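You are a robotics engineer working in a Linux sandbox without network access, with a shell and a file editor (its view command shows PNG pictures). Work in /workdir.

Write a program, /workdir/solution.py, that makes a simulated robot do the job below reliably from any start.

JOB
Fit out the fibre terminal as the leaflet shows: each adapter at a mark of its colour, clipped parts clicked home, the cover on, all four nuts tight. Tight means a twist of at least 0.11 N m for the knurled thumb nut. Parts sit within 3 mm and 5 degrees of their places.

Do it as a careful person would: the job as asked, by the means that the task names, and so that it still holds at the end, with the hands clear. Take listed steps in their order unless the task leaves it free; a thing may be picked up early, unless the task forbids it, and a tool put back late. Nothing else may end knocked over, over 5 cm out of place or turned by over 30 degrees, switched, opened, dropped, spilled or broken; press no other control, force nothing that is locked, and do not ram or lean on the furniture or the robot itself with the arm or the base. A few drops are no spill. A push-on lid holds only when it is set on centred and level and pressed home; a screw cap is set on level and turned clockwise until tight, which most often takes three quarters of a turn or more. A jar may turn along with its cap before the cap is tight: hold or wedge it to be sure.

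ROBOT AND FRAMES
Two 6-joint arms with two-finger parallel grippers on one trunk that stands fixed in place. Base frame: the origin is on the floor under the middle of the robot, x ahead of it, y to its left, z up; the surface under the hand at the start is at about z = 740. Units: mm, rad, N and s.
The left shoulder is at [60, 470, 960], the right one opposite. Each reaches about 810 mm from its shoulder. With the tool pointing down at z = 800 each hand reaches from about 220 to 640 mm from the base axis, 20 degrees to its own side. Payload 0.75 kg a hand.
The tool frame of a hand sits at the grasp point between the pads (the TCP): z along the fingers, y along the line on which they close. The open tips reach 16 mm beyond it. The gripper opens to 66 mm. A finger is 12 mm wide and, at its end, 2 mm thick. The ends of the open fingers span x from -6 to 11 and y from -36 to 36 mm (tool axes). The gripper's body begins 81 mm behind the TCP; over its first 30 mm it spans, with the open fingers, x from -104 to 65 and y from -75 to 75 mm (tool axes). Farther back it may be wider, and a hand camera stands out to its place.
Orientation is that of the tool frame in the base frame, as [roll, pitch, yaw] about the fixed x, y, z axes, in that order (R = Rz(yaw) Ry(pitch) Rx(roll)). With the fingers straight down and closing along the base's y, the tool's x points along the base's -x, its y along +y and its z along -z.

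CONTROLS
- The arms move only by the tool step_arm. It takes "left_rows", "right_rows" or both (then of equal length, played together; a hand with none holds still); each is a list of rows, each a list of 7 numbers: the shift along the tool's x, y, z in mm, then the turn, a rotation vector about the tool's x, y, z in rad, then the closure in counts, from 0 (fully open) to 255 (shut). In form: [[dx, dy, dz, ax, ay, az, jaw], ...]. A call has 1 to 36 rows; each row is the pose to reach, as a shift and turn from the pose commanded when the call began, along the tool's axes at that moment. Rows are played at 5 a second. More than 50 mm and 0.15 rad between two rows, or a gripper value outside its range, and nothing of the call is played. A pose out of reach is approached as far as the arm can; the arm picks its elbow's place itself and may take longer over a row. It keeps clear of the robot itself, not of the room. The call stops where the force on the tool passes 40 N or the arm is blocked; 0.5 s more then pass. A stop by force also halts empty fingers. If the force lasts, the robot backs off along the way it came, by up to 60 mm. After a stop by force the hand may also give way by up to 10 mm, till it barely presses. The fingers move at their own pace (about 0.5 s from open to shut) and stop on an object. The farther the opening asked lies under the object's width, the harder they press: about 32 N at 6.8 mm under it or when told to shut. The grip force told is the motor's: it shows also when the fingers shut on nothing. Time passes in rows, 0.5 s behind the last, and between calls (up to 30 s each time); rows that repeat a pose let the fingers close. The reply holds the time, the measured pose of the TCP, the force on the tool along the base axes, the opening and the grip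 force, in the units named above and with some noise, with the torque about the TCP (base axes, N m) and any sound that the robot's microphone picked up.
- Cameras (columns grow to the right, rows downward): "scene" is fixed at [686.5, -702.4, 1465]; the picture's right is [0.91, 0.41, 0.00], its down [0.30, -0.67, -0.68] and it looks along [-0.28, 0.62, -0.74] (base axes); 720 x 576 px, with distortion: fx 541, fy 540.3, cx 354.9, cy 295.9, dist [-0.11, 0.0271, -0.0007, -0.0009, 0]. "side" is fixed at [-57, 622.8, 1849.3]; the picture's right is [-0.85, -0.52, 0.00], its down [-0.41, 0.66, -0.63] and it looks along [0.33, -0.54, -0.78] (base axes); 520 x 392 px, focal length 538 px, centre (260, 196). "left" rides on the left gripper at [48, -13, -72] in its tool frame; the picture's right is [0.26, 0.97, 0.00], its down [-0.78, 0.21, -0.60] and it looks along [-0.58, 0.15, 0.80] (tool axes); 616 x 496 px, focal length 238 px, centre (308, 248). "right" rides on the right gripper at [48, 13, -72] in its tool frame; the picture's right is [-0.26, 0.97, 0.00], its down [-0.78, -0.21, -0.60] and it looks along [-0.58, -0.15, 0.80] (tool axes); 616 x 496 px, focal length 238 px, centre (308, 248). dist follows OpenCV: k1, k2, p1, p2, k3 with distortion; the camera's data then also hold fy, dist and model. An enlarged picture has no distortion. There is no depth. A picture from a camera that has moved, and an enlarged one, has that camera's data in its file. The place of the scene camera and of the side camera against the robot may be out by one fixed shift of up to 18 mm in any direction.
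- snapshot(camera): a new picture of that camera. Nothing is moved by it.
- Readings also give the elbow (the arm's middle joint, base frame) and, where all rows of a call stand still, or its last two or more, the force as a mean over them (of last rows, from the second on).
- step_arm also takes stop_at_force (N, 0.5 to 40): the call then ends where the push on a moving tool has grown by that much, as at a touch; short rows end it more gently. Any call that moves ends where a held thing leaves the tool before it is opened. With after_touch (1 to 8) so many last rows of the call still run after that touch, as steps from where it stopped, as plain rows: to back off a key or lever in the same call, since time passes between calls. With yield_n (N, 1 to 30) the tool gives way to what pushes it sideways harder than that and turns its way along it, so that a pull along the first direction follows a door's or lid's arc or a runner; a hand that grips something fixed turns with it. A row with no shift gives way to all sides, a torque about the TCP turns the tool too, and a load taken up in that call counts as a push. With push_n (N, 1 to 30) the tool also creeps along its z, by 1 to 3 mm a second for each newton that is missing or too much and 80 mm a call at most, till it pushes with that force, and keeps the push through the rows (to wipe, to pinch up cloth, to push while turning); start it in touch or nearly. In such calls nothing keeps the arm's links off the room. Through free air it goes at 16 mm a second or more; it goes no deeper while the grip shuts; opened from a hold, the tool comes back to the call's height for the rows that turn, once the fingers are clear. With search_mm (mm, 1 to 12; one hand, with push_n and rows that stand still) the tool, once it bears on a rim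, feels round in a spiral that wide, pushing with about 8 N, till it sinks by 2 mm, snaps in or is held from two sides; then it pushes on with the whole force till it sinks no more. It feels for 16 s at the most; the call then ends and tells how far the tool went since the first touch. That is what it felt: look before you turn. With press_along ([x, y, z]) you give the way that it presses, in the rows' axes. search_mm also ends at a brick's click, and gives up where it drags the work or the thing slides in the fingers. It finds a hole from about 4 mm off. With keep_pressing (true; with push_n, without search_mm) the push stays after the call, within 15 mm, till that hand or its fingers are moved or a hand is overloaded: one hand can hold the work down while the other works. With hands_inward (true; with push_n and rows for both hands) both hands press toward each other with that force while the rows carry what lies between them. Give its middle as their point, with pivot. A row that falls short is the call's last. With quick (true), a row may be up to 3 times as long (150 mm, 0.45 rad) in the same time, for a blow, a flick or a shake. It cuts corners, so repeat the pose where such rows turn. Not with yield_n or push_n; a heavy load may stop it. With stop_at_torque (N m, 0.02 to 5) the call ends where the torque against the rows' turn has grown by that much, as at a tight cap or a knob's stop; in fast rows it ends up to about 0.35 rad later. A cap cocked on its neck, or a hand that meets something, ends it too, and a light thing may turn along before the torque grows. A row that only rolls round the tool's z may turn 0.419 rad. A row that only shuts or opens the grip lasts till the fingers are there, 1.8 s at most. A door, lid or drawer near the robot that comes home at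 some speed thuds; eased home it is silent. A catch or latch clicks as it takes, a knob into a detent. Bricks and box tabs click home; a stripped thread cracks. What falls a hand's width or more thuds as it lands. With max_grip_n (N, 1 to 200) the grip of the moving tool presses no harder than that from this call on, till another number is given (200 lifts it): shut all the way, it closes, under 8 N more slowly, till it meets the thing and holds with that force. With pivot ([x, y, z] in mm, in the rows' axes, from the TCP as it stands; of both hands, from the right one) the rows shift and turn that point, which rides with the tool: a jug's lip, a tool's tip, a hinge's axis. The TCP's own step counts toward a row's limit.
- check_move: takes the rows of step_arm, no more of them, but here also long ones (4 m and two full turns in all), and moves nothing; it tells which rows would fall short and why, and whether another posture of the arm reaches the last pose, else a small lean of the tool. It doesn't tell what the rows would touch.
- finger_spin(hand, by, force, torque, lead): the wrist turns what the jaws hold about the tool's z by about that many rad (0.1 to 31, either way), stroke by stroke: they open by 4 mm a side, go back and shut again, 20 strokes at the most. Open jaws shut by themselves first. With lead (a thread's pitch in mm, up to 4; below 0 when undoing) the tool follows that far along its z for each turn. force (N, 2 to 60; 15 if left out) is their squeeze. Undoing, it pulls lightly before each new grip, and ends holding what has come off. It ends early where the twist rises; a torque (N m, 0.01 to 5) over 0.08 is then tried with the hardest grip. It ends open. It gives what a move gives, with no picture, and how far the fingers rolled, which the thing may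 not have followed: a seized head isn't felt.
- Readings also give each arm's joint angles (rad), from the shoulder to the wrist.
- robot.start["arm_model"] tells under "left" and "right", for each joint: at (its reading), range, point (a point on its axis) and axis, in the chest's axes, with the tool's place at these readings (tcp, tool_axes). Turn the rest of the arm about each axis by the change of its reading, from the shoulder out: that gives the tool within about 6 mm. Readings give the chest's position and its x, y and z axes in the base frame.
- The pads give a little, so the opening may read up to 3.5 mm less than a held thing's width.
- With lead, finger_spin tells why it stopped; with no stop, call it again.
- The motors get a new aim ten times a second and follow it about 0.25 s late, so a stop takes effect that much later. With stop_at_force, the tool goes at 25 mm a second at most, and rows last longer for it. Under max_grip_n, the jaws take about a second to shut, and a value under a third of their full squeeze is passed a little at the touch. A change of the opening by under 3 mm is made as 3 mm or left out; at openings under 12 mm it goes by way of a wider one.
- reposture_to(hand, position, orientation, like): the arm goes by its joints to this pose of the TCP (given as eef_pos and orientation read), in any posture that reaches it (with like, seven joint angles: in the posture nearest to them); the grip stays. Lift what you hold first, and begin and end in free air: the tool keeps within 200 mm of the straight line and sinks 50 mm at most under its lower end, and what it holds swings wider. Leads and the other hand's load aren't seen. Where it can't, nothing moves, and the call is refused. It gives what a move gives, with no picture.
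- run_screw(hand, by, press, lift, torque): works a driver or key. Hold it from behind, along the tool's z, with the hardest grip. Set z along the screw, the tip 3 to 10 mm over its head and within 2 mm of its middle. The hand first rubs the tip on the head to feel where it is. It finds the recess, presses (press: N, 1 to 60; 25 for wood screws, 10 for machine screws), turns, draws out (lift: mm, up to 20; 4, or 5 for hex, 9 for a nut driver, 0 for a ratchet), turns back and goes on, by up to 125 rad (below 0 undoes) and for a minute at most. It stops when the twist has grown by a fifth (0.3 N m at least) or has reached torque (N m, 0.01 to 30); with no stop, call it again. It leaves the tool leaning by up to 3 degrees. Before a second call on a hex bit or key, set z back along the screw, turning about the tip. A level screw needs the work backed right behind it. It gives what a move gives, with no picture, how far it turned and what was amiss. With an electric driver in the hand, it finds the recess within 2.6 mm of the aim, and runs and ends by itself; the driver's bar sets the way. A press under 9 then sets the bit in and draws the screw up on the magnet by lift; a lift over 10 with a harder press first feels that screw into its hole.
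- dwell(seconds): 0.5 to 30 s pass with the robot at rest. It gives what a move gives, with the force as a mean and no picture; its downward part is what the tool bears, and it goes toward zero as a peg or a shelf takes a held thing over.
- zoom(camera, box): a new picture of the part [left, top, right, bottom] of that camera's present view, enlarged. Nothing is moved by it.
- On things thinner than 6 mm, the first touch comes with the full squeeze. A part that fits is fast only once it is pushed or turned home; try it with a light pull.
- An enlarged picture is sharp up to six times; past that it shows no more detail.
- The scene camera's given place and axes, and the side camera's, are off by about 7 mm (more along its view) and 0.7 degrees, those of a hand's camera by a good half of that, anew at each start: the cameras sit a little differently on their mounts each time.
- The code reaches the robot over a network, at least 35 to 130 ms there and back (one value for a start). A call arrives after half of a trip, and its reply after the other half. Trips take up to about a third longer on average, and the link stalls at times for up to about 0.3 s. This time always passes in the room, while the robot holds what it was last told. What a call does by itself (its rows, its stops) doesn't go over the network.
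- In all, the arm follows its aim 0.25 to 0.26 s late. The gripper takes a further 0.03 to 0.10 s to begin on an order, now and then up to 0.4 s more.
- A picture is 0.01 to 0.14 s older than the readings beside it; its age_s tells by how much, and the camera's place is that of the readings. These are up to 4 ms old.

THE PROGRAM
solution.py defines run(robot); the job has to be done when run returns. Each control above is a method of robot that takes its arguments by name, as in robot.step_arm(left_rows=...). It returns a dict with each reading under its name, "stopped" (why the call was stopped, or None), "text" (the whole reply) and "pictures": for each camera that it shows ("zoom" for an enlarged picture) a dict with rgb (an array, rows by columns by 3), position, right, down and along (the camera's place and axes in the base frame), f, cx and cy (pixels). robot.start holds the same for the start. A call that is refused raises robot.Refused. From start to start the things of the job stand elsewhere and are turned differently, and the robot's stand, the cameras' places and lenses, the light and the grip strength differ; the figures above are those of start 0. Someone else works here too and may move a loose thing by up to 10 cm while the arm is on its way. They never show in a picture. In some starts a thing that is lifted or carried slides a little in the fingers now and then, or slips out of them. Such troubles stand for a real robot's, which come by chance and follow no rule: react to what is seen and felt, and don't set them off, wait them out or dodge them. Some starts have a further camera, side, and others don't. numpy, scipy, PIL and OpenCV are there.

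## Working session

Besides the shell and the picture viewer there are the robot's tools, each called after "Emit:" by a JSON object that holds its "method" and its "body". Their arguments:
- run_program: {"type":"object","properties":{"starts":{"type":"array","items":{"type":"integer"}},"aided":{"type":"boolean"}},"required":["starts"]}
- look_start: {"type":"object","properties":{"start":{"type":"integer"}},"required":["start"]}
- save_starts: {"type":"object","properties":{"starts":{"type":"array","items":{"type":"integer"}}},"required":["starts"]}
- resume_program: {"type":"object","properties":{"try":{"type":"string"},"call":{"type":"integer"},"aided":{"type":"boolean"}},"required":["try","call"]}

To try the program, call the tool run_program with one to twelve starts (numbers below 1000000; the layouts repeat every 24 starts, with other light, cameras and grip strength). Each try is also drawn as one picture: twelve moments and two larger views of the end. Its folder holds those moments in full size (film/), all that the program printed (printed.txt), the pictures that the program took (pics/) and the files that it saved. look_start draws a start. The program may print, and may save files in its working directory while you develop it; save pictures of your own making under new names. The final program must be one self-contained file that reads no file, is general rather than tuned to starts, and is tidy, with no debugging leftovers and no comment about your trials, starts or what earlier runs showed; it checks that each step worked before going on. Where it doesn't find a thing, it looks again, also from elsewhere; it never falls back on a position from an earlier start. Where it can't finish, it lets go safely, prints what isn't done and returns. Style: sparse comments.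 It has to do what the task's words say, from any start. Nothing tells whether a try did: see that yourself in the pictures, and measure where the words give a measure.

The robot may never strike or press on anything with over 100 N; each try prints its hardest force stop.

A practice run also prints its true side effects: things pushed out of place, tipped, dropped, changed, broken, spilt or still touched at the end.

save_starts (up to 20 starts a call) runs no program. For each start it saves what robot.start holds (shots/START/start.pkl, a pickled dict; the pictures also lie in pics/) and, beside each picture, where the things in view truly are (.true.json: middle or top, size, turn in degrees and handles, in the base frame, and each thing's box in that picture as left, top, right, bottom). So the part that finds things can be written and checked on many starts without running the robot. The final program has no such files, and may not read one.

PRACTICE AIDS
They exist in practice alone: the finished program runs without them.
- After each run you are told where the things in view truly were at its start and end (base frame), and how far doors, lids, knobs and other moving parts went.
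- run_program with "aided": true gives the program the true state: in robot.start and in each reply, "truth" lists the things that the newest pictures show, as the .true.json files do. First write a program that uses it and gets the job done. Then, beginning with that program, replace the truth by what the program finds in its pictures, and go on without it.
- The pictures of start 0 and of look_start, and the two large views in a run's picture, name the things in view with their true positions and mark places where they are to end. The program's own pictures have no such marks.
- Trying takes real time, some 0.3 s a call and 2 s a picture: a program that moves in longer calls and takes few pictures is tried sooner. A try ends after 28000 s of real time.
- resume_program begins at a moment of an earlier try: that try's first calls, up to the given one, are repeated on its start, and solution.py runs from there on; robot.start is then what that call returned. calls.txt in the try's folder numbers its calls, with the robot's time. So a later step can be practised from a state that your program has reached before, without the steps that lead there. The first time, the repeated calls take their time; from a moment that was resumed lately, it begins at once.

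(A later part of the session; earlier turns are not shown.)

```bash
cd /workdir; wc -l src/*; cat src/k_spot.py src/l_survey.py
```

```text
    75 src/a_geom.py
   113 src/b_shape.py
    63 src/c_models.py
   194 src/d_fit.py
    65 src/e_chain.py
   191 src/f_arm.py
   153 src/g_eye.py
   124 src/h_bench.py
   278 src/i_plan.py
   193 src/j_hands.py
   134 src/k_spot.py
   199 src/l_survey.py
   234 src/m_seat.py
   187 src/n_job.py
  2203 total


# ---------------------------------------------------------------- spotting things on the table

LEAFLET = Shape([(0, 300, -215, 215, -1, 0, WHITE)])
LEAFLET_SLOPE = turned(Y, -rad(60))


def fit_leaflet(view, W):
    """The pose of the middle of the leaflet's foot, somewhere behind the shell, and how well it fits."""
    best = flat(W[0, 3] + 230, W[1, 3], TABLE)
    for reach, blur in ((1.0, 2.5), (0.15, 1.0)):
        edges = Edges(view, [(LEAFLET, LEAFLET_SLOPE)], inv(view.camera) @ best, floor=HERE)
        dx, dy, yaw = combos(*(np.linspace(-r, r, n) * reach for r, n in ((110, 45), (160, 33), (0.3, 25))))
        tried = best @ poses(np.c_[dx, dy, 0 * dx], about(2, yaw))
        score = scan(edges, inv(view.camera) @ tried, blur) if len(edges.P) > 20 else 0 * dx
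        best = tried[score.argmax()]
    return best, score.max()


def patches(view, scale):
    """For each material, masks of the pixels that may show it; scale is in pixels per mm."""
    light = view.log.mean(2)
    tint = view.log - light[..., None]
    tint = tint - np.median(tint[norm(tint, axis=2) < np.percentile(norm(tint, axis=2), 60)], axis=0)
    hues = np.log(ALBEDO[list(HUES)] + 12)
    likeness = unit(tint) @ unit(hues - hues.mean(1, keepdims=True)).T
    vivid = norm(tint, axis=2) > 0.16
    found = {hue: [vivid & (likeness.argmax(2) == k) & (likeness.max(2) > 0.9)] for k, hue in enumerate(HUES)}
    square = lambda mm: np.ones((int(mm * scale) | 1,) * 2, np.uint8)
    dark = cv2.morphologyEx(light, cv2.MORPH_BLACKHAT, square(34)) * ~vivid
    broad = cv2.morphologyEx(light, cv2.MORPH_BLACKHAT, square(75)) * ~vivid
    pale = cv2.morphologyEx(light, cv2.MORPH_TOPHAT, square(26)) * ~vivid
    busy = norm(np.concatenate(view.slope(1.0), 2), axis=2) > 0.16
    found.update({BLACK: [dark > 0.33, dark > 0.6], SLATE: [broad > 0.3, broad > 0.55], WHITE: [pale > 0.12],
                  STEEL: [pale > 0.1, (pale > 0.1) | (dark > 0.35) | (busy & ~vivid)]})
    close = lambda mask, mm: cv2.morphologyEx(mask.astype(np.uint8), cv2.MORPH_CLOSE, disc(int(mm * scale) + 1))
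    return {key: [close(mask, {YELLOW: 6, STEEL: 3.5}.get(key, 3)) for mask in masks] for key, masks in found.items()}


def spot(view, kind, rests, masks, scale, open_ground, others):
    """Fits of a kind of part, lying in one of the given ways, to the patches of its material."""
    guesses, step = [], max(int(2.2 * scale), 1)
    for mask, R in product(masks, rests):
        rest, size = kind.resting(R, 0, 0), np.abs(R) @ (kind.shape.size if kind is not cover else (64, 16, 60))
        half, symmetric = size[:2].min() / 2, kind.round and abs(R[2, 2]) > 0.9
        depth = cv2.distanceTransform(mask, cv2.DIST_L2, 3)[::step, ::step] / scale
        count, labels = cv2.connectedComponents((depth > 0.55 * half).astype(np.uint8))
        for k in range(1, count):
            seeds = view.ground(np.argwhere(labels == k)[:, ::-1] * step, TABLE + 0.55 * size[2])
            seeds = seeds[open_ground(seeds)]
            if (not len(seeds) or depth[labels == k].max() > 1.3 * half + 0.6 * size[2] + 3
                    or norm(np.ptp(seeds, axis=0)) < 0.5 * (size[:2].max() - 2 * half) - 3):
                continue
            seeds, best = seeds[::len(seeds) // 150 + 1] * [1, 1, 0], (0, None, None)
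            for yaw in yaws_of(kind, R)[:1 if symmetric else None]:
                T = flat(*seeds.mean(0), yaw) @ rest
                edges = Edges(view, [(kind.shape, HERE)], inv(view.camera) @ T, floor=inv(T) @ pose(Z * TABLE),
                              up=T[2, :3], pixels=6 + kind.radius / 8)
                yaws = yaw + np.linspace(-PI, PI, 1 if symmetric else 3 + int(kind.radius / 12), endpoint=False) / 12
                tried = (poses(seeds[:, None], about(2, yaws)[None]) @ rest).reshape(-1, 4, 4)
                score = scan(edges, inv(view.camera) @ tried, 1.3 * scale) if len(edges.P) > 10 else np.zeros(len(tried))
                best = max(best, (score.max(), tried[score.argmax()], mask), key=lambda guess: guess[0])
            if best[0] > 0.27 and filled(view, kind, best[1], mask) > 0.5:
                guesses.append(best)
    fits = []
    for _, T, mask in sorted(guesses, key=lambda guess: -guess[0])[:2 * kind.count + 2]:
        if all(fit.support < 0.9 or norm(apply(T, kind.bulk.centre) - apply(fit.world, kind.bulk.centre)) > 4 for fit in fits):
            fit = fit_thing(view, kind.shape, T, others, ON_TABLE, [((1.2, 1.2, 0.3), (0.1, 0.1, 3), 0.004, 1.0)], (2, 1, 0.6))
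            fit.support *= min(filled(view, kind, fit.world, mask) / 0.8, 1)
            fits.append(fit)
    return fits


def filled(view, kind, T, mask):
    """The share of a part's outline in the picture that the mask fills."""
    ring = cv2.convexHull(view.pixels(apply(T, np.vstack(solids(kind.shape)))).astype(np.float32))[:, 0]
    uv = np.stack(combos(*np.linspace(ring.min(0), ring.max(0), 24).T), -1)
    uv = uv[np.isfinite(cast_all([(kind.shape, T)], view.eye, view.rays(uv) @ view.camera[:3, :3].T)[0])]
    seen = np.round(uv[view.shows(uv)]).astype(int)
    return mask[seen[:, 1], seen[:, 0]].mean() if len(seen) > 0.6 * len(uv) else 0.0


def rests_of(kind, fallen):
    """The ways in which a part may lie: as laid out, or after a fall."""
    usual = {grommet: ON_SIDE[:1], splitter: [np.eye(3), ON_SIDE[0]]}.get(kind, [np.eye(3)])
    if not fallen or kind is cover:
        return usual
    sides = [] if kind is deck else ON_SIDE[:1] + ([] if kind.round or kind.radius > 20 else [rot(Y * PI / 2)])
    return [np.eye(3)] + sides + ([] if kind.alike else [rot(X * PI)])


def yaws_of(kind, R):
    return np.arange(6 if kind.alike or abs(R[2, 2]) > 0.9 else 12) * PI / 6


def strays(view, kind, masks, scale, known):
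    """Pixels in the largest patches of a part's colour that the known things do not explain."""
    material = BLACK if kind is splitter else kind.shape.material[0]
    alike = {BLUE: [MARK], GREEN: [MARK], BLACK: [HOLE, STEEL], SLATE: [BLACK, HOLE, STEEL]}.get(material, []) + [material]
    uv = np.stack(np.meshgrid(*(np.arange(0, n, 3) for n in view.size)), -1)
    shown = cast_all(known, view.eye, view.rays(uv).reshape(-1, 3) @ view.camera[:3, :3].T)[2].reshape(uv.shape[:2])
    explained = cv2.dilate((np.isin(shown, alike) | view.blind[::3, ::3]).astype(np.uint8), disc(int(0.6 * scale) + 1))
    novel = (masks[material][0][::3, ::3] > explained).astype(np.float32)
    density, found = cv2.GaussianBlur(novel, (0, 0), 0.13 * kind.radius * scale), []
    while len(found) < 3 and density.max() > (0.04 if kind is splitter else 0.2):
        found.append(uv.reshape(-1, 2)[density.argmax()])
        density[norm(uv - found[-1], axis=2) < 1.2 * kind.radius * scale] = 0
    return found


def fit_tumbled(view, kind, T, others):
    """The best fit of a part that may lie in any way, with its middle about where T has it."""
    middle, (info, stages) = apply(T, kind.shape.centre), ANYHOW
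    turns = [rot(CHANCE.normal(size=3) * 0.15) @ rot(Z * yaw) @ R for R in rests_of(kind, True) for yaw in yaws_of(kind, R)]
    wide = (1 + kind.radius / 6, 11, 0.025, 1.4 + kind.radius / 40)
    fits = []
    for R in [T[:3, :3]] * 4 + ([] if kind is cover else turns):
        start = pose(middle - R @ kind.shape.centre, R)
        fits.append(fit_thing(view, kind.shape, start, others * (kind is cover), spread(25, 25), (wide,) + stages, enough=0))
    fits = [fit_thing(view, kind.shape, fit.world, others, info, stages)
            for fit in sorted(fits, key=lambda fit: -fit.support)[:4]]
    most = max(fit.count for fit in fits)
    for fit in fits:
        fit.support *= min(fit.count / (0.7 * most + 10), 1) * (apply(fit.world, kind.shape.centre)[2] > TABLE)
    return max(fits, key=lambda fit: fit.support)


def overlap(a, b):
    """Whether the middle of either part lies within the other."""
    def within(point, part):
        off = np.abs((point - part.middle) * [1, 1, 0] @ part.T[:3, :3])
        return (off < part.kind.bulk.size / 2 + 2).all()
    return within(a.middle, b) or within(b.middle, a)


# ---------------------------------------------------------------- calibrating and surveying

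class Surveyor(Bench):
    """Finds the shell, calibrates both arms on it, and then finds everything else."""

    def outlook(self, arms, point, distance, yaws=np.arange(12) * PI / 6, tilts=(0, 12, 24, 36, 48), towards=None):
        """The arm and tool pose that see a point most easily from that distance, or None."""
        relief, best = self.relief(), (np.inf, None)
        for arm in arms:
            out = heading(point - arm.chain.shoulder)
            ways = out + np.array([0, 0.7, -0.7, PI]) if towards is None else [towards]
            yaw, tilt, way = combos(yaws, rad(tilts), ways)
            tools = np.array([viewpoint(arm, point, distance, leaning(*a)) for a in zip(yaw, tilt, way)])
            cost = strain(arm, tools) + (tilt / 0.45) ** 2 + 0.05 * norm(arm.chain.ik(tools) - arm.q, axis=1)
            cost[relief.clearance(tools, OPEN) < 12] = np.inf
            if cost.min() < best[0]:
                best = cost.min(), (arm, tools[cost.argmin()])
        return best[1]

    def find_shell(self, arms, guesses=(), least=0.76):
        """Looks over the bench until the shell shows; returns the arm, its view and the fit."""
        for dx, dy in ((0, 0), (0, 120), (0, -120), (90, 60), (-90, -60), (-90, 200), (90, -200)):
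            found = self.outlook(arms, self.W[:3, 3] + (dx, dy, 0), 340, yaws=(0, 0.5, -0.5))
            if found is None:
                continue
            self.travel(*found, jaw=OPEN)
            view = snapshot(found[0])
            things = [(SHELL, HERE)] + [(site.kind.shape, site.at) for site in self.sites if site.done]
            fits = [fit_shell(view, W, things, (2.5, 6)) for W in shell_candidates(view, TABLE) + list(guesses)]
            SAY("first", [round(fit.support, 2) for fit in fits])
            fit = max(fits, key=lambda fit: fit.support, default=None)
            if fit is not None and fit.support > least:
                return found[0], view, fit
        raise Trouble("the shell is nowhere to be seen")

    def varied_poses(self, arm, count, rng):
        """Tool poses that see the shell from postures as different as possible, the nearest first."""
        tools = np.array([viewpoint(arm, self.W[:3, 3], rng.uniform(215, 330),
                                    leaning(rng.uniform(-PI, PI), rng.uniform(0, 0.6), rng.uniform(-PI, PI)))
                          for _ in range(2500)])
        tools = tools[(strain(arm, tools) < 2.5) & (self.relief().clearance(tools, OPEN) > 15)]
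        q = arm.chain.ik(tools) * [2, 2, 1.5, 1, 1, 0.5]
        chosen = [norm(q - arm.q * [2, 2, 1.5, 1, 1, 0.5], axis=1).argmin()]
        while len(chosen) < count:
            chosen.append(norm(q[:, None] - q[chosen], axis=2).min(1).argmax())
        order = chosen[:1]
        while len(order) < len(set(chosen)):
            order.append(min(set(chosen) - set(order), key=lambda k: norm(q[k] - q[order[-1]])))
        return tools[order]

    def calibrate_arm(self, arm, rng):
        """Calibrates the arm on the shell; returns how blue its marks are in each good view."""
        marks = []
        for tool in self.varied_poses(arm, 8, rng):
            self.travel(arm, tool, jaw=OPEN)
            view = snapshot(arm)
            fit = fit_shell(view, self.W)
            for W in shell_candidates(view, TABLE):
                if fit.support < 0.72 and W[:3, 0] @ self.W[:3, 0] > 0.9:
                    fit = fit_shell(view, W, widths=(2.5, 6))
            if fit.support > 0.72:
                marks.append(blueness_of_marks(view, fit.T))
                arm.sightings.append((view.motors, fit.T, fit.info))
                fingers = fit_fingers(arm, view)
                if fingers.support > 0.9 and sum(seen[0] is None for seen in arm.sightings) < 3:
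                    arm.sightings.append((None, fingers.T, fingers.info))
                self.shell.T, misses = calibrate(self.arms, self.W)
            SAY("cal", fit.support)
        return marks

    def get_bearings(self):
        """Calibrates both arms on the shell and reads the colours of its marks."""
        rng = np.random.default_rng(0)
        self.shell.T = flat(420, -70, TABLE)
        self.set_ground(flat(560, 0), 2000, 75)
        for attempt in range(3):
            arm, view, fit = self.find_shell(self.arms[:1])
            for each in self.arms:
                each.sightings = [(view.motors, fit.T, fit.info)] if each is arm else []
            self.shell.T, _ = calibrate(self.arms, view.camera @ fit.T)
            self.set_ground(flat(self.W[0, 3] + 160, 0), 2000, 60)
            marks = [self.calibrate_arm(arm, rng) for arm in self.arms]
            self.shell.T, misses = calibrate(self.arms, self.W)
            SAY("W", self.W[:3, 3], np.degrees(heading(self.W[:, 0])), "misses", misses.round(1).tolist())
            SAY([(np.degrees(arm.offset), gap(arm.told_mount, arm.mount) * [1, 1, 1, 57, 57, 57]) for arm in self.arms])
            if min(map(len, marks)) >= 5 and np.mean(misses < 7) > 0.8:
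                return adapters_for(np.array(marks[0] + marks[1]))
        raise Trouble("the arms could not be calibrated on the shell")

    def set_ground(self, leaflet, width, unknown):
        """Charts the platform and the leaflet, with a margin of height for things not yet found."""
        x, y = np.meshgrid(*(np.arange(n) + c for n, c in zip(MAP_SIZE[::-1], MAP_CORNER)), indexing="ij")
        local = apply(inv(leaflet), np.stack([x, y, 0 * x], -1))
        slope = np.clip(1.75 * (local[..., 0] + 8), 0, 280) * (np.abs(local[..., 1]) < width / 2)
        self.ground[:] = TABLE + np.maximum(slope, unknown)
        self.ground[:PLATFORM_X] = PLATFORM_TOP + unknown / 3

    def find_leaflet(self):
        for dy in (0, 90, -90):
            found = self.outlook(self.arms, self.W[:3, 3] + (220, dy, 0), 400, yaws=(0,))
            if found is not None:
                self.travel(*found, jaw=OPEN)
                leaflet, score = fit_leaflet(snapshot(found[0]), self.W)
                SAY("leaflet", leaflet[:2, 3], np.degrees(heading(leaflet[:, 0])), score)
                if score > 0.4:
                    return leaflet, 470
        return flat(self.W[0, 3] + 190, self.W[1, 3]), 2000

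    def look_for(self, kinds, point, fallen=False, distance=400):
        """Parts of these kinds that show round a point and are not known yet, each with its support."""
        found = self.outlook(self.arms, point, distance, yaws=(0, 0.3, -0.3))
        found = found or self.outlook(self.arms, point, distance - 70)
        if found is None:
            return []
        self.travel(*found, jaw=OPEN)
        view = close_up(found[0], point, 0.34 * distance)
        scale = view.f / norm(point - view.eye)
        masks, known = patches(view, scale), self.relief().fine

        def open_ground(P):
            sight = P[:, None] + (view.eye - P)[:, None] * np.linspace(0, 0.6, 12)[:, None]
            hidden = (look_up(known, sight) > np.maximum(sight[..., 2], self.ground.min()) + 1).any(1)
            return ~hidden & (P[:, 0] < 780) & (np.abs(P[:, 1]) < 620)

        others = self.around(point, within=200)
        fits = [(kind, fit) for kind in kinds
                for fit in spot(view, kind, rests_of(kind, fallen), masks[kind.shape.material[0]], scale, open_ground, others)]
        return [(fit.support, Part(kind, levelled(kind, fit.world))) for kind, fit in fits if fit.support > 0.62]

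    def missing(self):
        kinds = [part.kind for part in self.loose + self.seated()]
        return [kind for kind in LOOSE if kinds.count(kind) < kind.count]

    def adopt(self, candidates, least):
        for support, part in sorted(candidates, key=lambda c: -c[0]):
            doubts = sum(other.kind is part.kind and overlap(part, other) for other in self.mirages)
            if (support > least + 0.07 * doubts and part.kind in self.missing()
                    and not any(overlap(part, other) for other in self.loose)):
                self.loose.append(part)
                SAY("found", part.kind.name, support, part.middle, part.T[2, :3])

    def tiles(self, shift):
        """Points to look at that cover the bench, in a winding order."""
        xs, ys = np.array([280, 450, 620]) + 85 * shift, np.arange(-300, 301 + 100 * shift, 200) - 100 * shift
        return [np.array([min(x, 660), self.centre_y + y, TABLE]) for k, y in enumerate(ys) for x in xs[::(-1) ** k]]

    def search(self, near):
        """Looks for the missing parts, first round a point and then all over the bench."""
        near, candidates = np.r_[near[:2], TABLE], []
        ring = [near + 90 * rot(Z * a)[0] for a in np.arange(4) * PI / 2]
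        tiles = sorted(self.tiles(0) + self.tiles(-0.6), key=lambda point: norm(point - near))
        for k, point in enumerate([near] + ring + tiles):
            if self.missing():
                candidates += self.look_for(self.missing(), point, True, 300 if k < 5 else 370)
                self.adopt(candidates, 0.78 if k < 4 else 0.7)
        self.adopt(candidates, 0.62)

    def recheck(self, point):
        """Marks the parts round a point that no longer lie where they did."""
        found = self.outlook(self.arms, np.r_[point[:2], TABLE], 300)
        if found is not None:
            self.travel(*found, jaw=OPEN)
            for part in self.loose:
                if norm((part.middle - point)[:2]) < 130 and self.sight_part(found[0], part) is None:
                    part.lost = True

    def survey(self):
        self.centre_y, leaflet = self.W[1, 3], self.find_leaflet()
        self.set_ground(*leaflet, 45)
        candidates = sum((self.look_for(LOOSE, point) for point in self.tiles(0)), [])
        self.adopt(candidates, 0.75)
        for point in self.tiles(-0.6) + self.tiles(1):
            if self.missing():
                candidates += self.look_for(self.missing(), point, distance=360)
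                self.adopt(candidates, 0.75)
        self.adopt(candidates, 0.62)
        self.set_ground(*leaflet, 0)
        middles = np.array([part.middle for part in self.loose + [self.shell]])
        cv2.fillConvexPoly(self.usable, cv2.convexHull(cells(middles).copy()), 1)
        self.usable = cv2.dilate(self.usable, disc(12))


def blueness_of_marks(view, T):
    """How much bluer than green each slot's mark looks; not a number where it is hidden."""
    marks, eye = np.array([(x, MARK_Y, 4.05) for x in SLOTS]), inv(T)[:3, 3]
    uv = view.project(apply(T, marks))
    colours = view.sample(uv[None])[0]
    return np.where(view.shows(uv) & (SHELL.cast(eye, marks - eye)[2] == MARK), colours[:, 2] - colours[:, 1], np.nan)


def adapters_for(blueness):
    """The kind of adapter that each slot's mark asks for."""
    if np.isnan(blueness).all(0).any():
        raise Trouble("a slot's mark was never in view")
    rank = np.argsort(np.argsort(-np.nanmedian(blueness, 0)))
    SAY("marks", np.nanmedian(blueness, 0), np.isfinite(blueness).sum(0))
    return [blue_adapter if r < blue_adapter.count else green_adapter for r in rank]
```

```bash
cd /workdir; cat src/n_job.py src/m_seat.py
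```

```text
# ---------------------------------------------------------------- the job

class Job(Fitter):
    def planner(self, part):
        return Planner(self.arms, lambda T: self.relief(part, [] if T is None else [Part(part.kind, T)]), part.kind)

    def shell_grip(self, goal):
        """An arm and grip with which the shell can be taken here and let go at the goal."""
        options = []
        for arm in self.arms:
            grips = carrying_grips(shell_kind, self.W).feasible(arm, self.relief())
            if len(grips):
                ends = goal @ inv(self.W) @ grips.tools
                cost = grips.cost + strain(arm, ends) + 9 * (np.abs(arm.chain.ik(ends) - arm.chain.ik(grips.tools))[:, 5] > 2.5)
                cost[Relief(self.ground, self.usable, []).clearance(ends, grips.opening) < 3] = np.inf
                options.append((cost.min(), arm, grips[cost.argmin()]))
        cost, arm, grip = min(options, key=lambda option: option[0], default=(np.inf, None, None))
        return (arm, grip) if cost < 6 else None

    def clearing(self, part, goal):
        """The best move that takes a part out of the shell's way."""
        def in_the_way(spots):
            return swept_distance(spots, self.W, goal[None, :2, 3], yaws)[0] < 16 + part.kind.radius

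        yaws = np.array([heading(self.W[:, 0]) + wrap(heading(goal[:, 0]) - heading(self.W[:, 0]))])
        around, without = self.relief(), self.relief(part, [Part(shell_kind, goal)])
        moves = [move for arm in self.arms
                 for move in carries(arm, part.kind, part.T, around, without, near_shoulders(self.arms, in_the_way))]
        return min(moves, key=lambda move: move.cost, default=None)

    def place_shell(self):
        """Draws the shell to where every site is within reach, after clearing its way."""
        sites = [site for site in self.sites if not site.done]
        for goal, blockers in shell_places(self.arms, self.W, sites, self.loose, self.usable)[:60]:
            if not all(fitters(self.arms, site, goal, (1.1,)) for site in sites):
                continue
            if np.allclose(goal[:2], self.W[:2], atol=0.5):
                return
            found = self.shell_grip(goal)
            if found and all(self.clearing(part, goal) for part in blockers):
                break
        else:
            raise Trouble("there is no place for the shell within reach")
        SAY("shell goal", goal[:2, 3], np.degrees(heading(goal[:, 0])), [part.kind.name for part in blockers])
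        for part in blockers:
            move = self.clearing(part, goal)
            if move is None:
                raise Trouble("the shell's way cannot be cleared")
            self.carry(part, move)
        arm, grip = found
        self.pick(arm, self.shell, grip)
        start, turn = self.W, wrap(heading(goal[:, 0]) - heading(self.W[:, 0]))
        count = int(max(norm((goal - start)[:2, 3]) / 9, abs(turn) / 0.06)) + 2
        way = [shifted(start, (goal - start)[:3, 3] * s + Z * 3) @ turned(Z, turn * s) for s in np.linspace(0, 1, count)]
        arm.glide([arm.chain.ik(W @ inv(self.grasp)) for W in way + way[-1:] + [shifted(way[-1], -Z * 3.5)]])
        self.shell.T = levelled(shell_kind, arm.tool @ self.grasp)
        self.let_go(arm, rise=70)
        self.sight_shell(arm)

    def fetch(self, site):
        """Takes a part for the site, after setting it upright and within reach if need be; returns the arm."""
        takers = fitters(self.arms, site, self.W)
        if not any(part.kind is site.kind for part in self.loose):
            self.search(self.W[:3, 3])
        for _ in range(6):
            parts = sorted((part for part in self.loose if part.kind is site.kind),
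                           key=lambda part: norm(part.middle - self.W[:3, 3]))
            routes = ((part, self.planner(part).route(part.T, takers, depth)) for depth in range(5) for part in parts)
            part, route = next((pair for pair in routes if pair[1] is not None), (None, None))
            if part is None:
                raise Trouble("no " + site.kind.name + " can be taken")
            if not route:
                arm, grip = self.planner(part).take(part.T, takers)
                self.pick(arm, part, grip)
                return arm
            SAY("carry", part.kind.name, len(route), np.degrees(route[0].grip.tilt), route[0].T[:2, 3])
            self.carry(part, route[0])
        raise Trouble("the " + site.kind.name + " could not be set upright within reach")

    def insert(self, site):
        """Brings a part into its site and lets go of it there."""
        kind, arm = site.kind, self.fetch(site)
        part, snaps = self.held, arm.snaps
        for attempt in range(3):
            home, aim = self.enter(arm, site)
            if kind is nut:
                site.turn, site.tight = 0.0, False
                arm.play([arm.command(arm.q)])
                self.spin(arm, site, STROKE - arm.q[5])
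                self.held, site.filled = None, True
                return self.loose.remove(part)
            if arm.snaps == snaps:
                self.press(arm, home, aim, 24 if kind.clicks else 8)
            self.check_hold(arm)
            if arm.snaps > snaps or (not kind.clicks and arm.tool[2, 3] < home[2, 3] + 3):
                self.let_go(arm)
                self.loose.remove(part)
                site.filled = True
                return
            down = arm.tool[2, 3] < home[2, 3] + 0.5
            arm.slide(shifted(home, Z * (site.entry + 10)), 4)
            if kind.alike and kind.clicks and (down or attempt):
                part.T = kind.resting(part.T[:3, :3] @ rot(X * PI), *part.middle[:2])
                raise Trouble("the " + kind.name + " does not click, so it is upside down")
        raise Trouble("the " + kind.name + " does not go home")

    def install(self, site):
        if not site.filled:
            ahead = [other for other in self.sites if not other.done] if site.kind in (deck, cover) else [site]
            if not all(fitters(self.arms, other, self.W) for other in ahead):
                self.place_shell()
            self.insert(site)
        elif site.kind is nut and not site.tight:
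            self.confirm(site)
        if site.kind is nut and not site.tight:
            self.tighten(site)
        if not site.kind.clicks:
            self.confirm(site)
        elif not site.done:
            site.done = True
            self.sight_shell(self.hand)
            DEV(self.shows_seated, self.hand, site)
        site.done = True

    def recover(self):
        """Frees the hand and brings what is known of the bench up to date."""
        arm, part = self.hand, self.held
        near = arm.tool[:3, 3]
        if part is self.shell or (part is not None and self.dropped(arm)):
            part.T, part.lost = levelled(part.kind, arm.tool @ self.grasp), True
            self.let_go(arm)
        elif part is not None:
            self.set_down(arm, shifted(self.taken_at, Z * 0.7), part.T)
        if self.shell.lost:
            arm.stay(3, jaw=OPEN)
            _, view, fit = self.find_shell(self.arms, [self.W], 0.72 * self.veiled())
            self.shell.T, self.shell.lost = view.camera @ fit.T, False
        if self.setbacks in (3, 6):
            self.recheck(near)
        for part in [part for part in self.loose if part.lost]:
            self.loose.remove(part)
            self.mirages.append(part)
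            self.search(part.middle)

    def persist(self, step, *arguments, tries=12):
        """Runs a step, and after each trouble puts things in order and runs it again."""
        for self.setbacks in range(tries):
            try:
                if self.setbacks and self.sites:
                    self.recover()
                return step(*arguments)
            except (Trouble, self.robot.Refused) as error:
                trouble = str(error)
                print("Trying again:", trouble)
                SAY("  at call", self.robot.n)
        raise Trouble(trouble)

    def prepare(self):
        self.sites = leaflet_steps(self.get_bearings())
        self.survey()

    def work(self):
        self.persist(self.prepare, tries=2)
        self.persist(self.place_shell)
        for site in self.sites:
            MARK_STEP(self, site)
            self.persist(self.install, site)

    def finish(self):
        """Puts back whatever is still held and takes both hands away."""
        if self.held is not None:
            self.persist(self.recover, tries=2)
        for arm in self.arms:
            self.persist(self.park, arm, tries=2)


def run(robot):
    job = Job(robot)
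    for stage in (job.work, job.finish):
        try:
            stage()
        except Trouble as trouble:
            print("Stopped:", trouble)
    left = [site.kind.name for site in job.sites if not site.done]
    print("Not done: " + (", ".join(left) or "any step") if left or not job.sites else "The terminal is fitted out.")


# ---------------------------------------------------------------- seating parts

STILL_HELD = spread((1, 0.7, 0.3), (0.5, 0.7, 1.0)), (((0.7, 0.5, 0.2), 0.5, 0.001, 0.6),)
SLID = spread((4, 0.7, 4), (0.7, 9, 1.2)), (((2.5, 0.5, 2.5), (0.5, 6, 0.7), 0.001, 1.5), (0.6, (0.3, 2, 0.4), 0.003, 0.6))


class Seater(Surveyor):
    """Brings held parts into their sites."""

    def veiled(self):
        """How much of the shell's usual support is left under the cover."""
        covers = [self.held] + self.seated()
        return 0.78 if any(part and part.kind is cover for part in covers) else 1.0

    def sight_shell(self, arm):
        """Fits the shell from where the hand is, as that arm sees it."""
        view = snapshot(arm)
        things = [(SHELL, HERE)] + [(site.kind.shape, site.at) for site in self.sites if site.done]
        others = [] if self.held is None else [(self.held.kind.shape, inv(self.W) @ view.tool @ self.grasp)]
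        edges = lambda T: Edges(view, things, T, others, floor=HERE)
        start, fits = inv(view.camera) @ self.W, []
        for stages in ([(1.5, 0.6, 0.005, 1.2)], [((9, 9, 1), (0.2, 0.2, 4), 0.003, 2.2), (2, 0.8, 0.005, 1.2)]):
            T = hunt(edges, start, SHELL.centre, stages, 500 if len(stages) == 1 else 3000)
            fits.append(refine([edges(T)], T, start, spread((20, 20, 2), (0.5, 0.5, 8)), (2, 1, 0.6)))
            if fits[-1].support > 0.74 * self.veiled():
                break
        fit = max(fits, key=lambda fit: fit.support)
        LOG(view, fit, "shell")
        SAY("  shell %.2f" % fit.support, fit.count, gap(self.W, view.camera @ fit.T) * [1, 1, 1, 57, 57, 57])
        if fit.support < 0.62 * self.veiled():
            raise Lost(self.shell)
        self.shell.T = view.camera @ fit.T

    def sight_held(self, arm):
        """Fits the part in the fingers, first where it was and then as if it had slid between the pads."""
        kind = self.held.kind
        view = close_up(arm, apply(arm.tool @ self.grasp, kind.shape.centre), kind.radius + 6)
        T = view.tool @ self.grasp
        near, far = (fit_thing(view, kind.shape, T, self.around(T[:3, 3]), info, stages, axes=view.tool[:3, :3])
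                     for info, stages in (STILL_HELD, SLID))
        fit = far if far.support > near.support + 0.07 else near
        LOG(view, fit, "held " + kind.name)
        SAY("  held %.2f %.2f" % (near.support, far.support), gap(T, near.world) * [1, 1, 1, 57, 57, 57], gap(T, far.world) * [1, 1, 1, 57, 57, 57])
        self.grasp = inv(view.tool) @ fit.world
        if fit.support < 0.6 or (fit.world[2, 2] < np.cos(rad(12)) and view.tool[2, 2] < -0.99):
            raise Trouble("the " + kind.name + " has shifted in the fingers")

    def home_tool(self, arm, site):
        """The tool pose at which the held part sits in its site, with the camera over the shell if that is easy."""
        options = site_tools(site, self.W)
        inward = options[:, :3, 0] @ (self.W[:3, 3] - apply(self.W, site.at[:3, 3]))
        best = options[(strain(arm, options) - inward / 400).argmin()]
        R = (inv(self.W @ site.at) @ best @ self.grasp)[:3, :3]
        yaw = heading(R[:, 0]) if site.kind.round else round(heading(R[:, 0]) / PI) * PI
        return self.W @ site.at @ turned(Z, yaw) @ inv(self.grasp)

    def shows_seated(self, arm, site):
        self.sight_shell(arm)
        T = self.W @ site.at
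        view = close_up(arm, apply(T, site.kind.shape.centre), site.kind.radius + 6)
        if view is None:
            return False
        others = [(shape, at) for shape, at in self.around(T[:3, 3]) if norm(at - T) > 0.1]
        loose = 2 if site.kind is nut and not site.tight else 0
        fit = fit_thing(view, site.kind.shape, shifted(T, Z * loose), others, spread((0.7, 0.7, 1 + loose), 0.7),
                        (((0.5, 0.5, 0.5 + loose), 0.5, 0.003, 0.7),))
        LOG(view, fit, "seat " + site.kind.name)
        SAY("  seat %.2f" % fit.support, gap(T, fit.world) * [1, 1, 1, 57, 57, 57])
        off = gap(T, fit.world)[:3]
        if loose and fit.support > 0.65 and off[2] > 3.5 and site.turn > TURNS:
            site.turn = 0.0  # it has not taken the thread
        return fit.support > 0.65 and norm(off) < 3 + 2.5 * loose

    def confirm(self, site):
        """Looks for the site's part in its place, from where the hand is and then from other sides."""
        if not self.setbacks and self.shows_seated(self.hand, site):
            return
        point = apply(self.W @ site.at, site.kind.shape.centre)
        for yaw in CHANCE.uniform(0, PI) + np.arange(3) * 2 * PI / 3:
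            found = self.outlook(self.arms, point, 150 + site.kind.radius / 2, yaws=yaw + np.array([-0.5, 0, 0.5]))
            if found is not None:
                self.travel(*found, jaw=OPEN)
                if self.shows_seated(found[0], site):
                    return
        site.filled = False
        raise Trouble("the " + site.kind.name + " does not sit in its place")

    def push(self, arm, aim, force, aside=np.zeros(3)):
        """The command that bears down with that force from a little under the tool's present height."""
        sunk = shifted(aim, aside + Z * (arm.tool[2, 3] - 2.5 - aim[2, 3]))
        way = np.clip((arm.chain.ik(shifted(aim, 2 * aside - Z * 6)) - arm.chain.ik(aim)) / 0.002, -1, 1)
        return arm.command(arm.chain.ik(sunk), way) + arm.lead(-Z * force)

    def press(self, arm, home, aim, most):
        """Pushes down ever harder, rocking where the part sticks, until it snaps; returns whether it did."""
        snaps, height = arm.snaps, lambda: arm.tool[2, 3] - home[2, 3]
        for force in np.arange(4, most + 1, 4):
            for _ in range(5):
                before = height()
                arm.play([self.push(arm, aim, force)] * 2)
                SAY("   F", force, gap(home, arm.tool)[:3] * [1, 1, -1], arm.force, arm.heard())
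                if arm.snaps > snaps:
                    return True
                if height() > before - 0.8:
                    break
            if force in (4, 12) and height() > (2.0 if force == 4 else 0.5):
                ways = [0 * X] + [3.5 * sign * self.W[:3, k] for k in (0, 1) for sign in (1, -1)]
                arm.play([self.push(arm, aim, force, way) for way in ways[::-1] for _ in range(3)])
                SAY("   rock", gap(home, arm.tool)[:3] * [1, 1, -1], arm.force, arm.heard())
        return arm.snaps > snaps

    def enter(self, arm, site):
        """Lowers the held part until it is in its guides; returns the tool's home pose and the aim for it."""
        kind = site.kind
        bite = 1.0 if kind is nut else 1.5 if kind is splitter else 2.5
        self.travel(arm, shifted(self.home_tool(arm, site), Z * (site.entry + 10)))
        for attempt in range(8):
            self.check_hold(arm)
            self.sight_shell(arm)
            self.sight_held(arm)
            home = self.home_tool(arm, site)
            guided = apply(self.grasp, kind.guided)
            aim = arm.settle_over(shifted(home, Z * (site.entry + 3)), guided, 0.6, 5)
            aim = shifted(aim, -Z * (site.entry + 3))
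            arm.glide([arm.chain.ik(shifted(aim, Z * (site.entry + h))) for h in (1, -1, -bite - 0.5, -bite - 2)], rest=False)
            SAY("  tap", gap(home, arm.tool)[:3] * [1, 1, -1], "entry", site.entry, arm.force, arm.heard())
            if arm.tool[2, 3] - home[2, 3] > site.entry - bite:
                arm.play([self.push(arm, aim, 2)] * 2)
                SAY("  tap2", gap(home, arm.tool)[:3] * [1, 1, -1])
            miss = norm((apply(arm.tool, guided) - apply(home, guided))[:, :2], axis=1).max()
            if arm.tool[2, 3] - home[2, 3] < site.entry - bite or miss < 0.7:
                return home, aim
            arm.slide(shifted(home, Z * (site.entry + 10)), 6)
        raise Trouble("the " + kind.name + " does not go in")


# ---------------------------------------------------------------- nuts

THREAD, TURNS, STROKE, TWIST = 4.8, 12 * PI, 2.8, 0.2
NUT_JAW, ROLL = 32.0, np.eye(6)[5]


class Fitter(Seater):
    def round_nut(self, arm, at, roll, pad):
        """The upright tool pose with a nut that far along the pads and the wrist rolled so."""
        R = leaning(0)
        for _ in range(3):
            T = pose(at - R @ (pad, 0, TIP + 7), R)
            R = R @ rot(Z * wrap(roll - arm.chain.ik(T)[5]))
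        return T

    def sight_nut(self, arm, at):
        view = close_up(arm, at + Z * 7, 20)
        stages = (((3, 3, 0.5), 0.1, 0.001, 1.4), ((0.8, 0.8, 0.3), 0.1, 0.001, 0.6))
        fit = view and fit_thing(view, NUT, pose(at), [(SHELL, self.W)], spread((6, 6, 0.5), 0.5), stages)
        LOG(view, fit, "nut")
        if not fit or fit.support < 0.65:
            raise Trouble("the nut is not on its stud")
        SAY("  nut %.2f" % fit.support, fit.world[:3, 3] - at, "in tool", apply(inv(view.tool), fit.world[:3, 3]))
        return np.r_[fit.world[:2, 3], at[2]]

    def regrip(self, arm, at, roll, pad):
        """Rolls the open fingers back and shuts them on the nut that stands about there."""
        arm.play([np.r_[arm.aim[:5], roll - arm.offset[5]]], jaw=NUT_JAW)
        at = self.sight_nut(arm, at)
        tool = self.round_nut(arm, at, roll, pad)
        if (np.abs(gap(tool, arm.tool)[:3]) > (1.2, 2, 2)).any():
            arm.settle_over(tool, [Z * TIP], 1.1, 3)
        arm.stay(3, jaw=0)
        if abs(arm.opening - 17) > 2.5:
            arm.stay(2, jaw=NUT_JAW)
            raise Trouble("the fingers missed the nut")
        return at

    def bearing_down(self, arm, force):
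        """What to add to the command so that the hand holds the shell still while it turns a nut."""
        return self.push(arm, arm.tool, force) - arm.command(arm.q)

    def spin(self, arm, site, by):
        """One stroke on a nut that should still run freely; returns whether it was felt to bind."""
        start, rest, aim = arm.q[5], arm.aim, arm.aim + self.bearing_down(arm, 3)
        before = arm.tool  #DEV
        whole = arm.play([aim + ROLL * a for a in np.linspace(0, by, int(by / 0.3) + 2)], stop_at_torque=0.25)
        binds, turn = not whole or arm.twist > np.median(arm.drags) + TWIST, arm.q[5] - start
        arm.drags += [] if binds else [arm.twist]
        site.turn += turn
        SAY("spin %.2f" % site.turn, (arm.tool - before)[:3, 3], "F", arm.force, "twist", arm.twist, arm.opening)
        arm.play([rest + ROLL * turn])
        arm.stay(2, jaw=NUT_JAW)
        return binds

    def wind(self, arm, site, at):
        """Turns the nut bit by bit until it holds or the pads ride up its knurl; returns the twist that it took."""
        start, rest, tool = arm.q[5], arm.aim, arm.tool
        aim, twists, openings = rest + self.bearing_down(arm, 7), [0.0], [arm.opening]
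        for turn in np.arange(0.2, 2.7, 0.2):
            pivoted = arm.chain.ik(pose(at) @ turned(Z, -turn) @ pose(-at) @ tool) - arm.chain.ik(tool)
            free = arm.play([aim + pivoted])
            twists.append(arm.twist - np.median(arm.drags))
            openings.append(arm.opening)
            held = np.convolve(twists, (0.5, 0.5), "valid").max()
            SAY("   wind %.2f" % (site.turn + arm.q[5] - start), twists[-1], arm.opening, apply(arm.tool @ inv(tool), at) - at, arm.force)
            slipping = held > TWIST and (twists[-1] < held - 0.05 or arm.opening > min(openings) + 0.6)
            if not free or slipping or held > 1.5 * TWIST or arm.opening < 14.5:
                break
        site.turn += arm.q[5] - start
        arm.play([rest + pivoted])
        arm.stay(2, jaw=NUT_JAW)
        return held

    def tighten(self, site):
        """Screws down the nut that sits on its stud, until it holds the twist."""
        arm, at, snug = self.hand, apply(self.W, site.at[:3, 3]), False
        if norm(apply(arm.tool, Z * (TIP + 7)) - at) > 20:
            arm = fitters(self.arms, site, self.W, (1.3, np.inf))[0]
            self.travel(arm, self.round_nut(arm, at + Z * 22, -STROKE, 0), jaw=NUT_JAW)
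        seat, winds = at[2], 0
        try:
            while not site.tight and winds < 6:
                at[2], free = seat + max(THREAD * (1 - site.turn / TURNS), 0), TURNS - 0.4 - site.turn
                if free > 0.5 and not snug:
                    at = self.regrip(arm, at, -STROKE, 0.8)
                    snug = self.spin(arm, site, min(free, 2 * STROKE))
                else:
                    at = self.regrip(arm, at, -1.3 + CHANCE.uniform(-1, 1) * (self.setbacks > 0), PAD_X)
                    site.tight, snug, winds = self.wind(arm, site, at) > TWIST - 0.01 * winds, False, winds + 1
                DEV(self.sight_shell, arm)
                self.shell.T = shifted(self.W, (at - apply(self.W, site.at[:3, 3])) * [1, 1, 0])
        finally:
            arm.slide(shifted(arm.tool, Z * 30), 10, jaw=NUT_JAW)
        if not site.tight:
            raise Trouble("the nut does not come tight")
```

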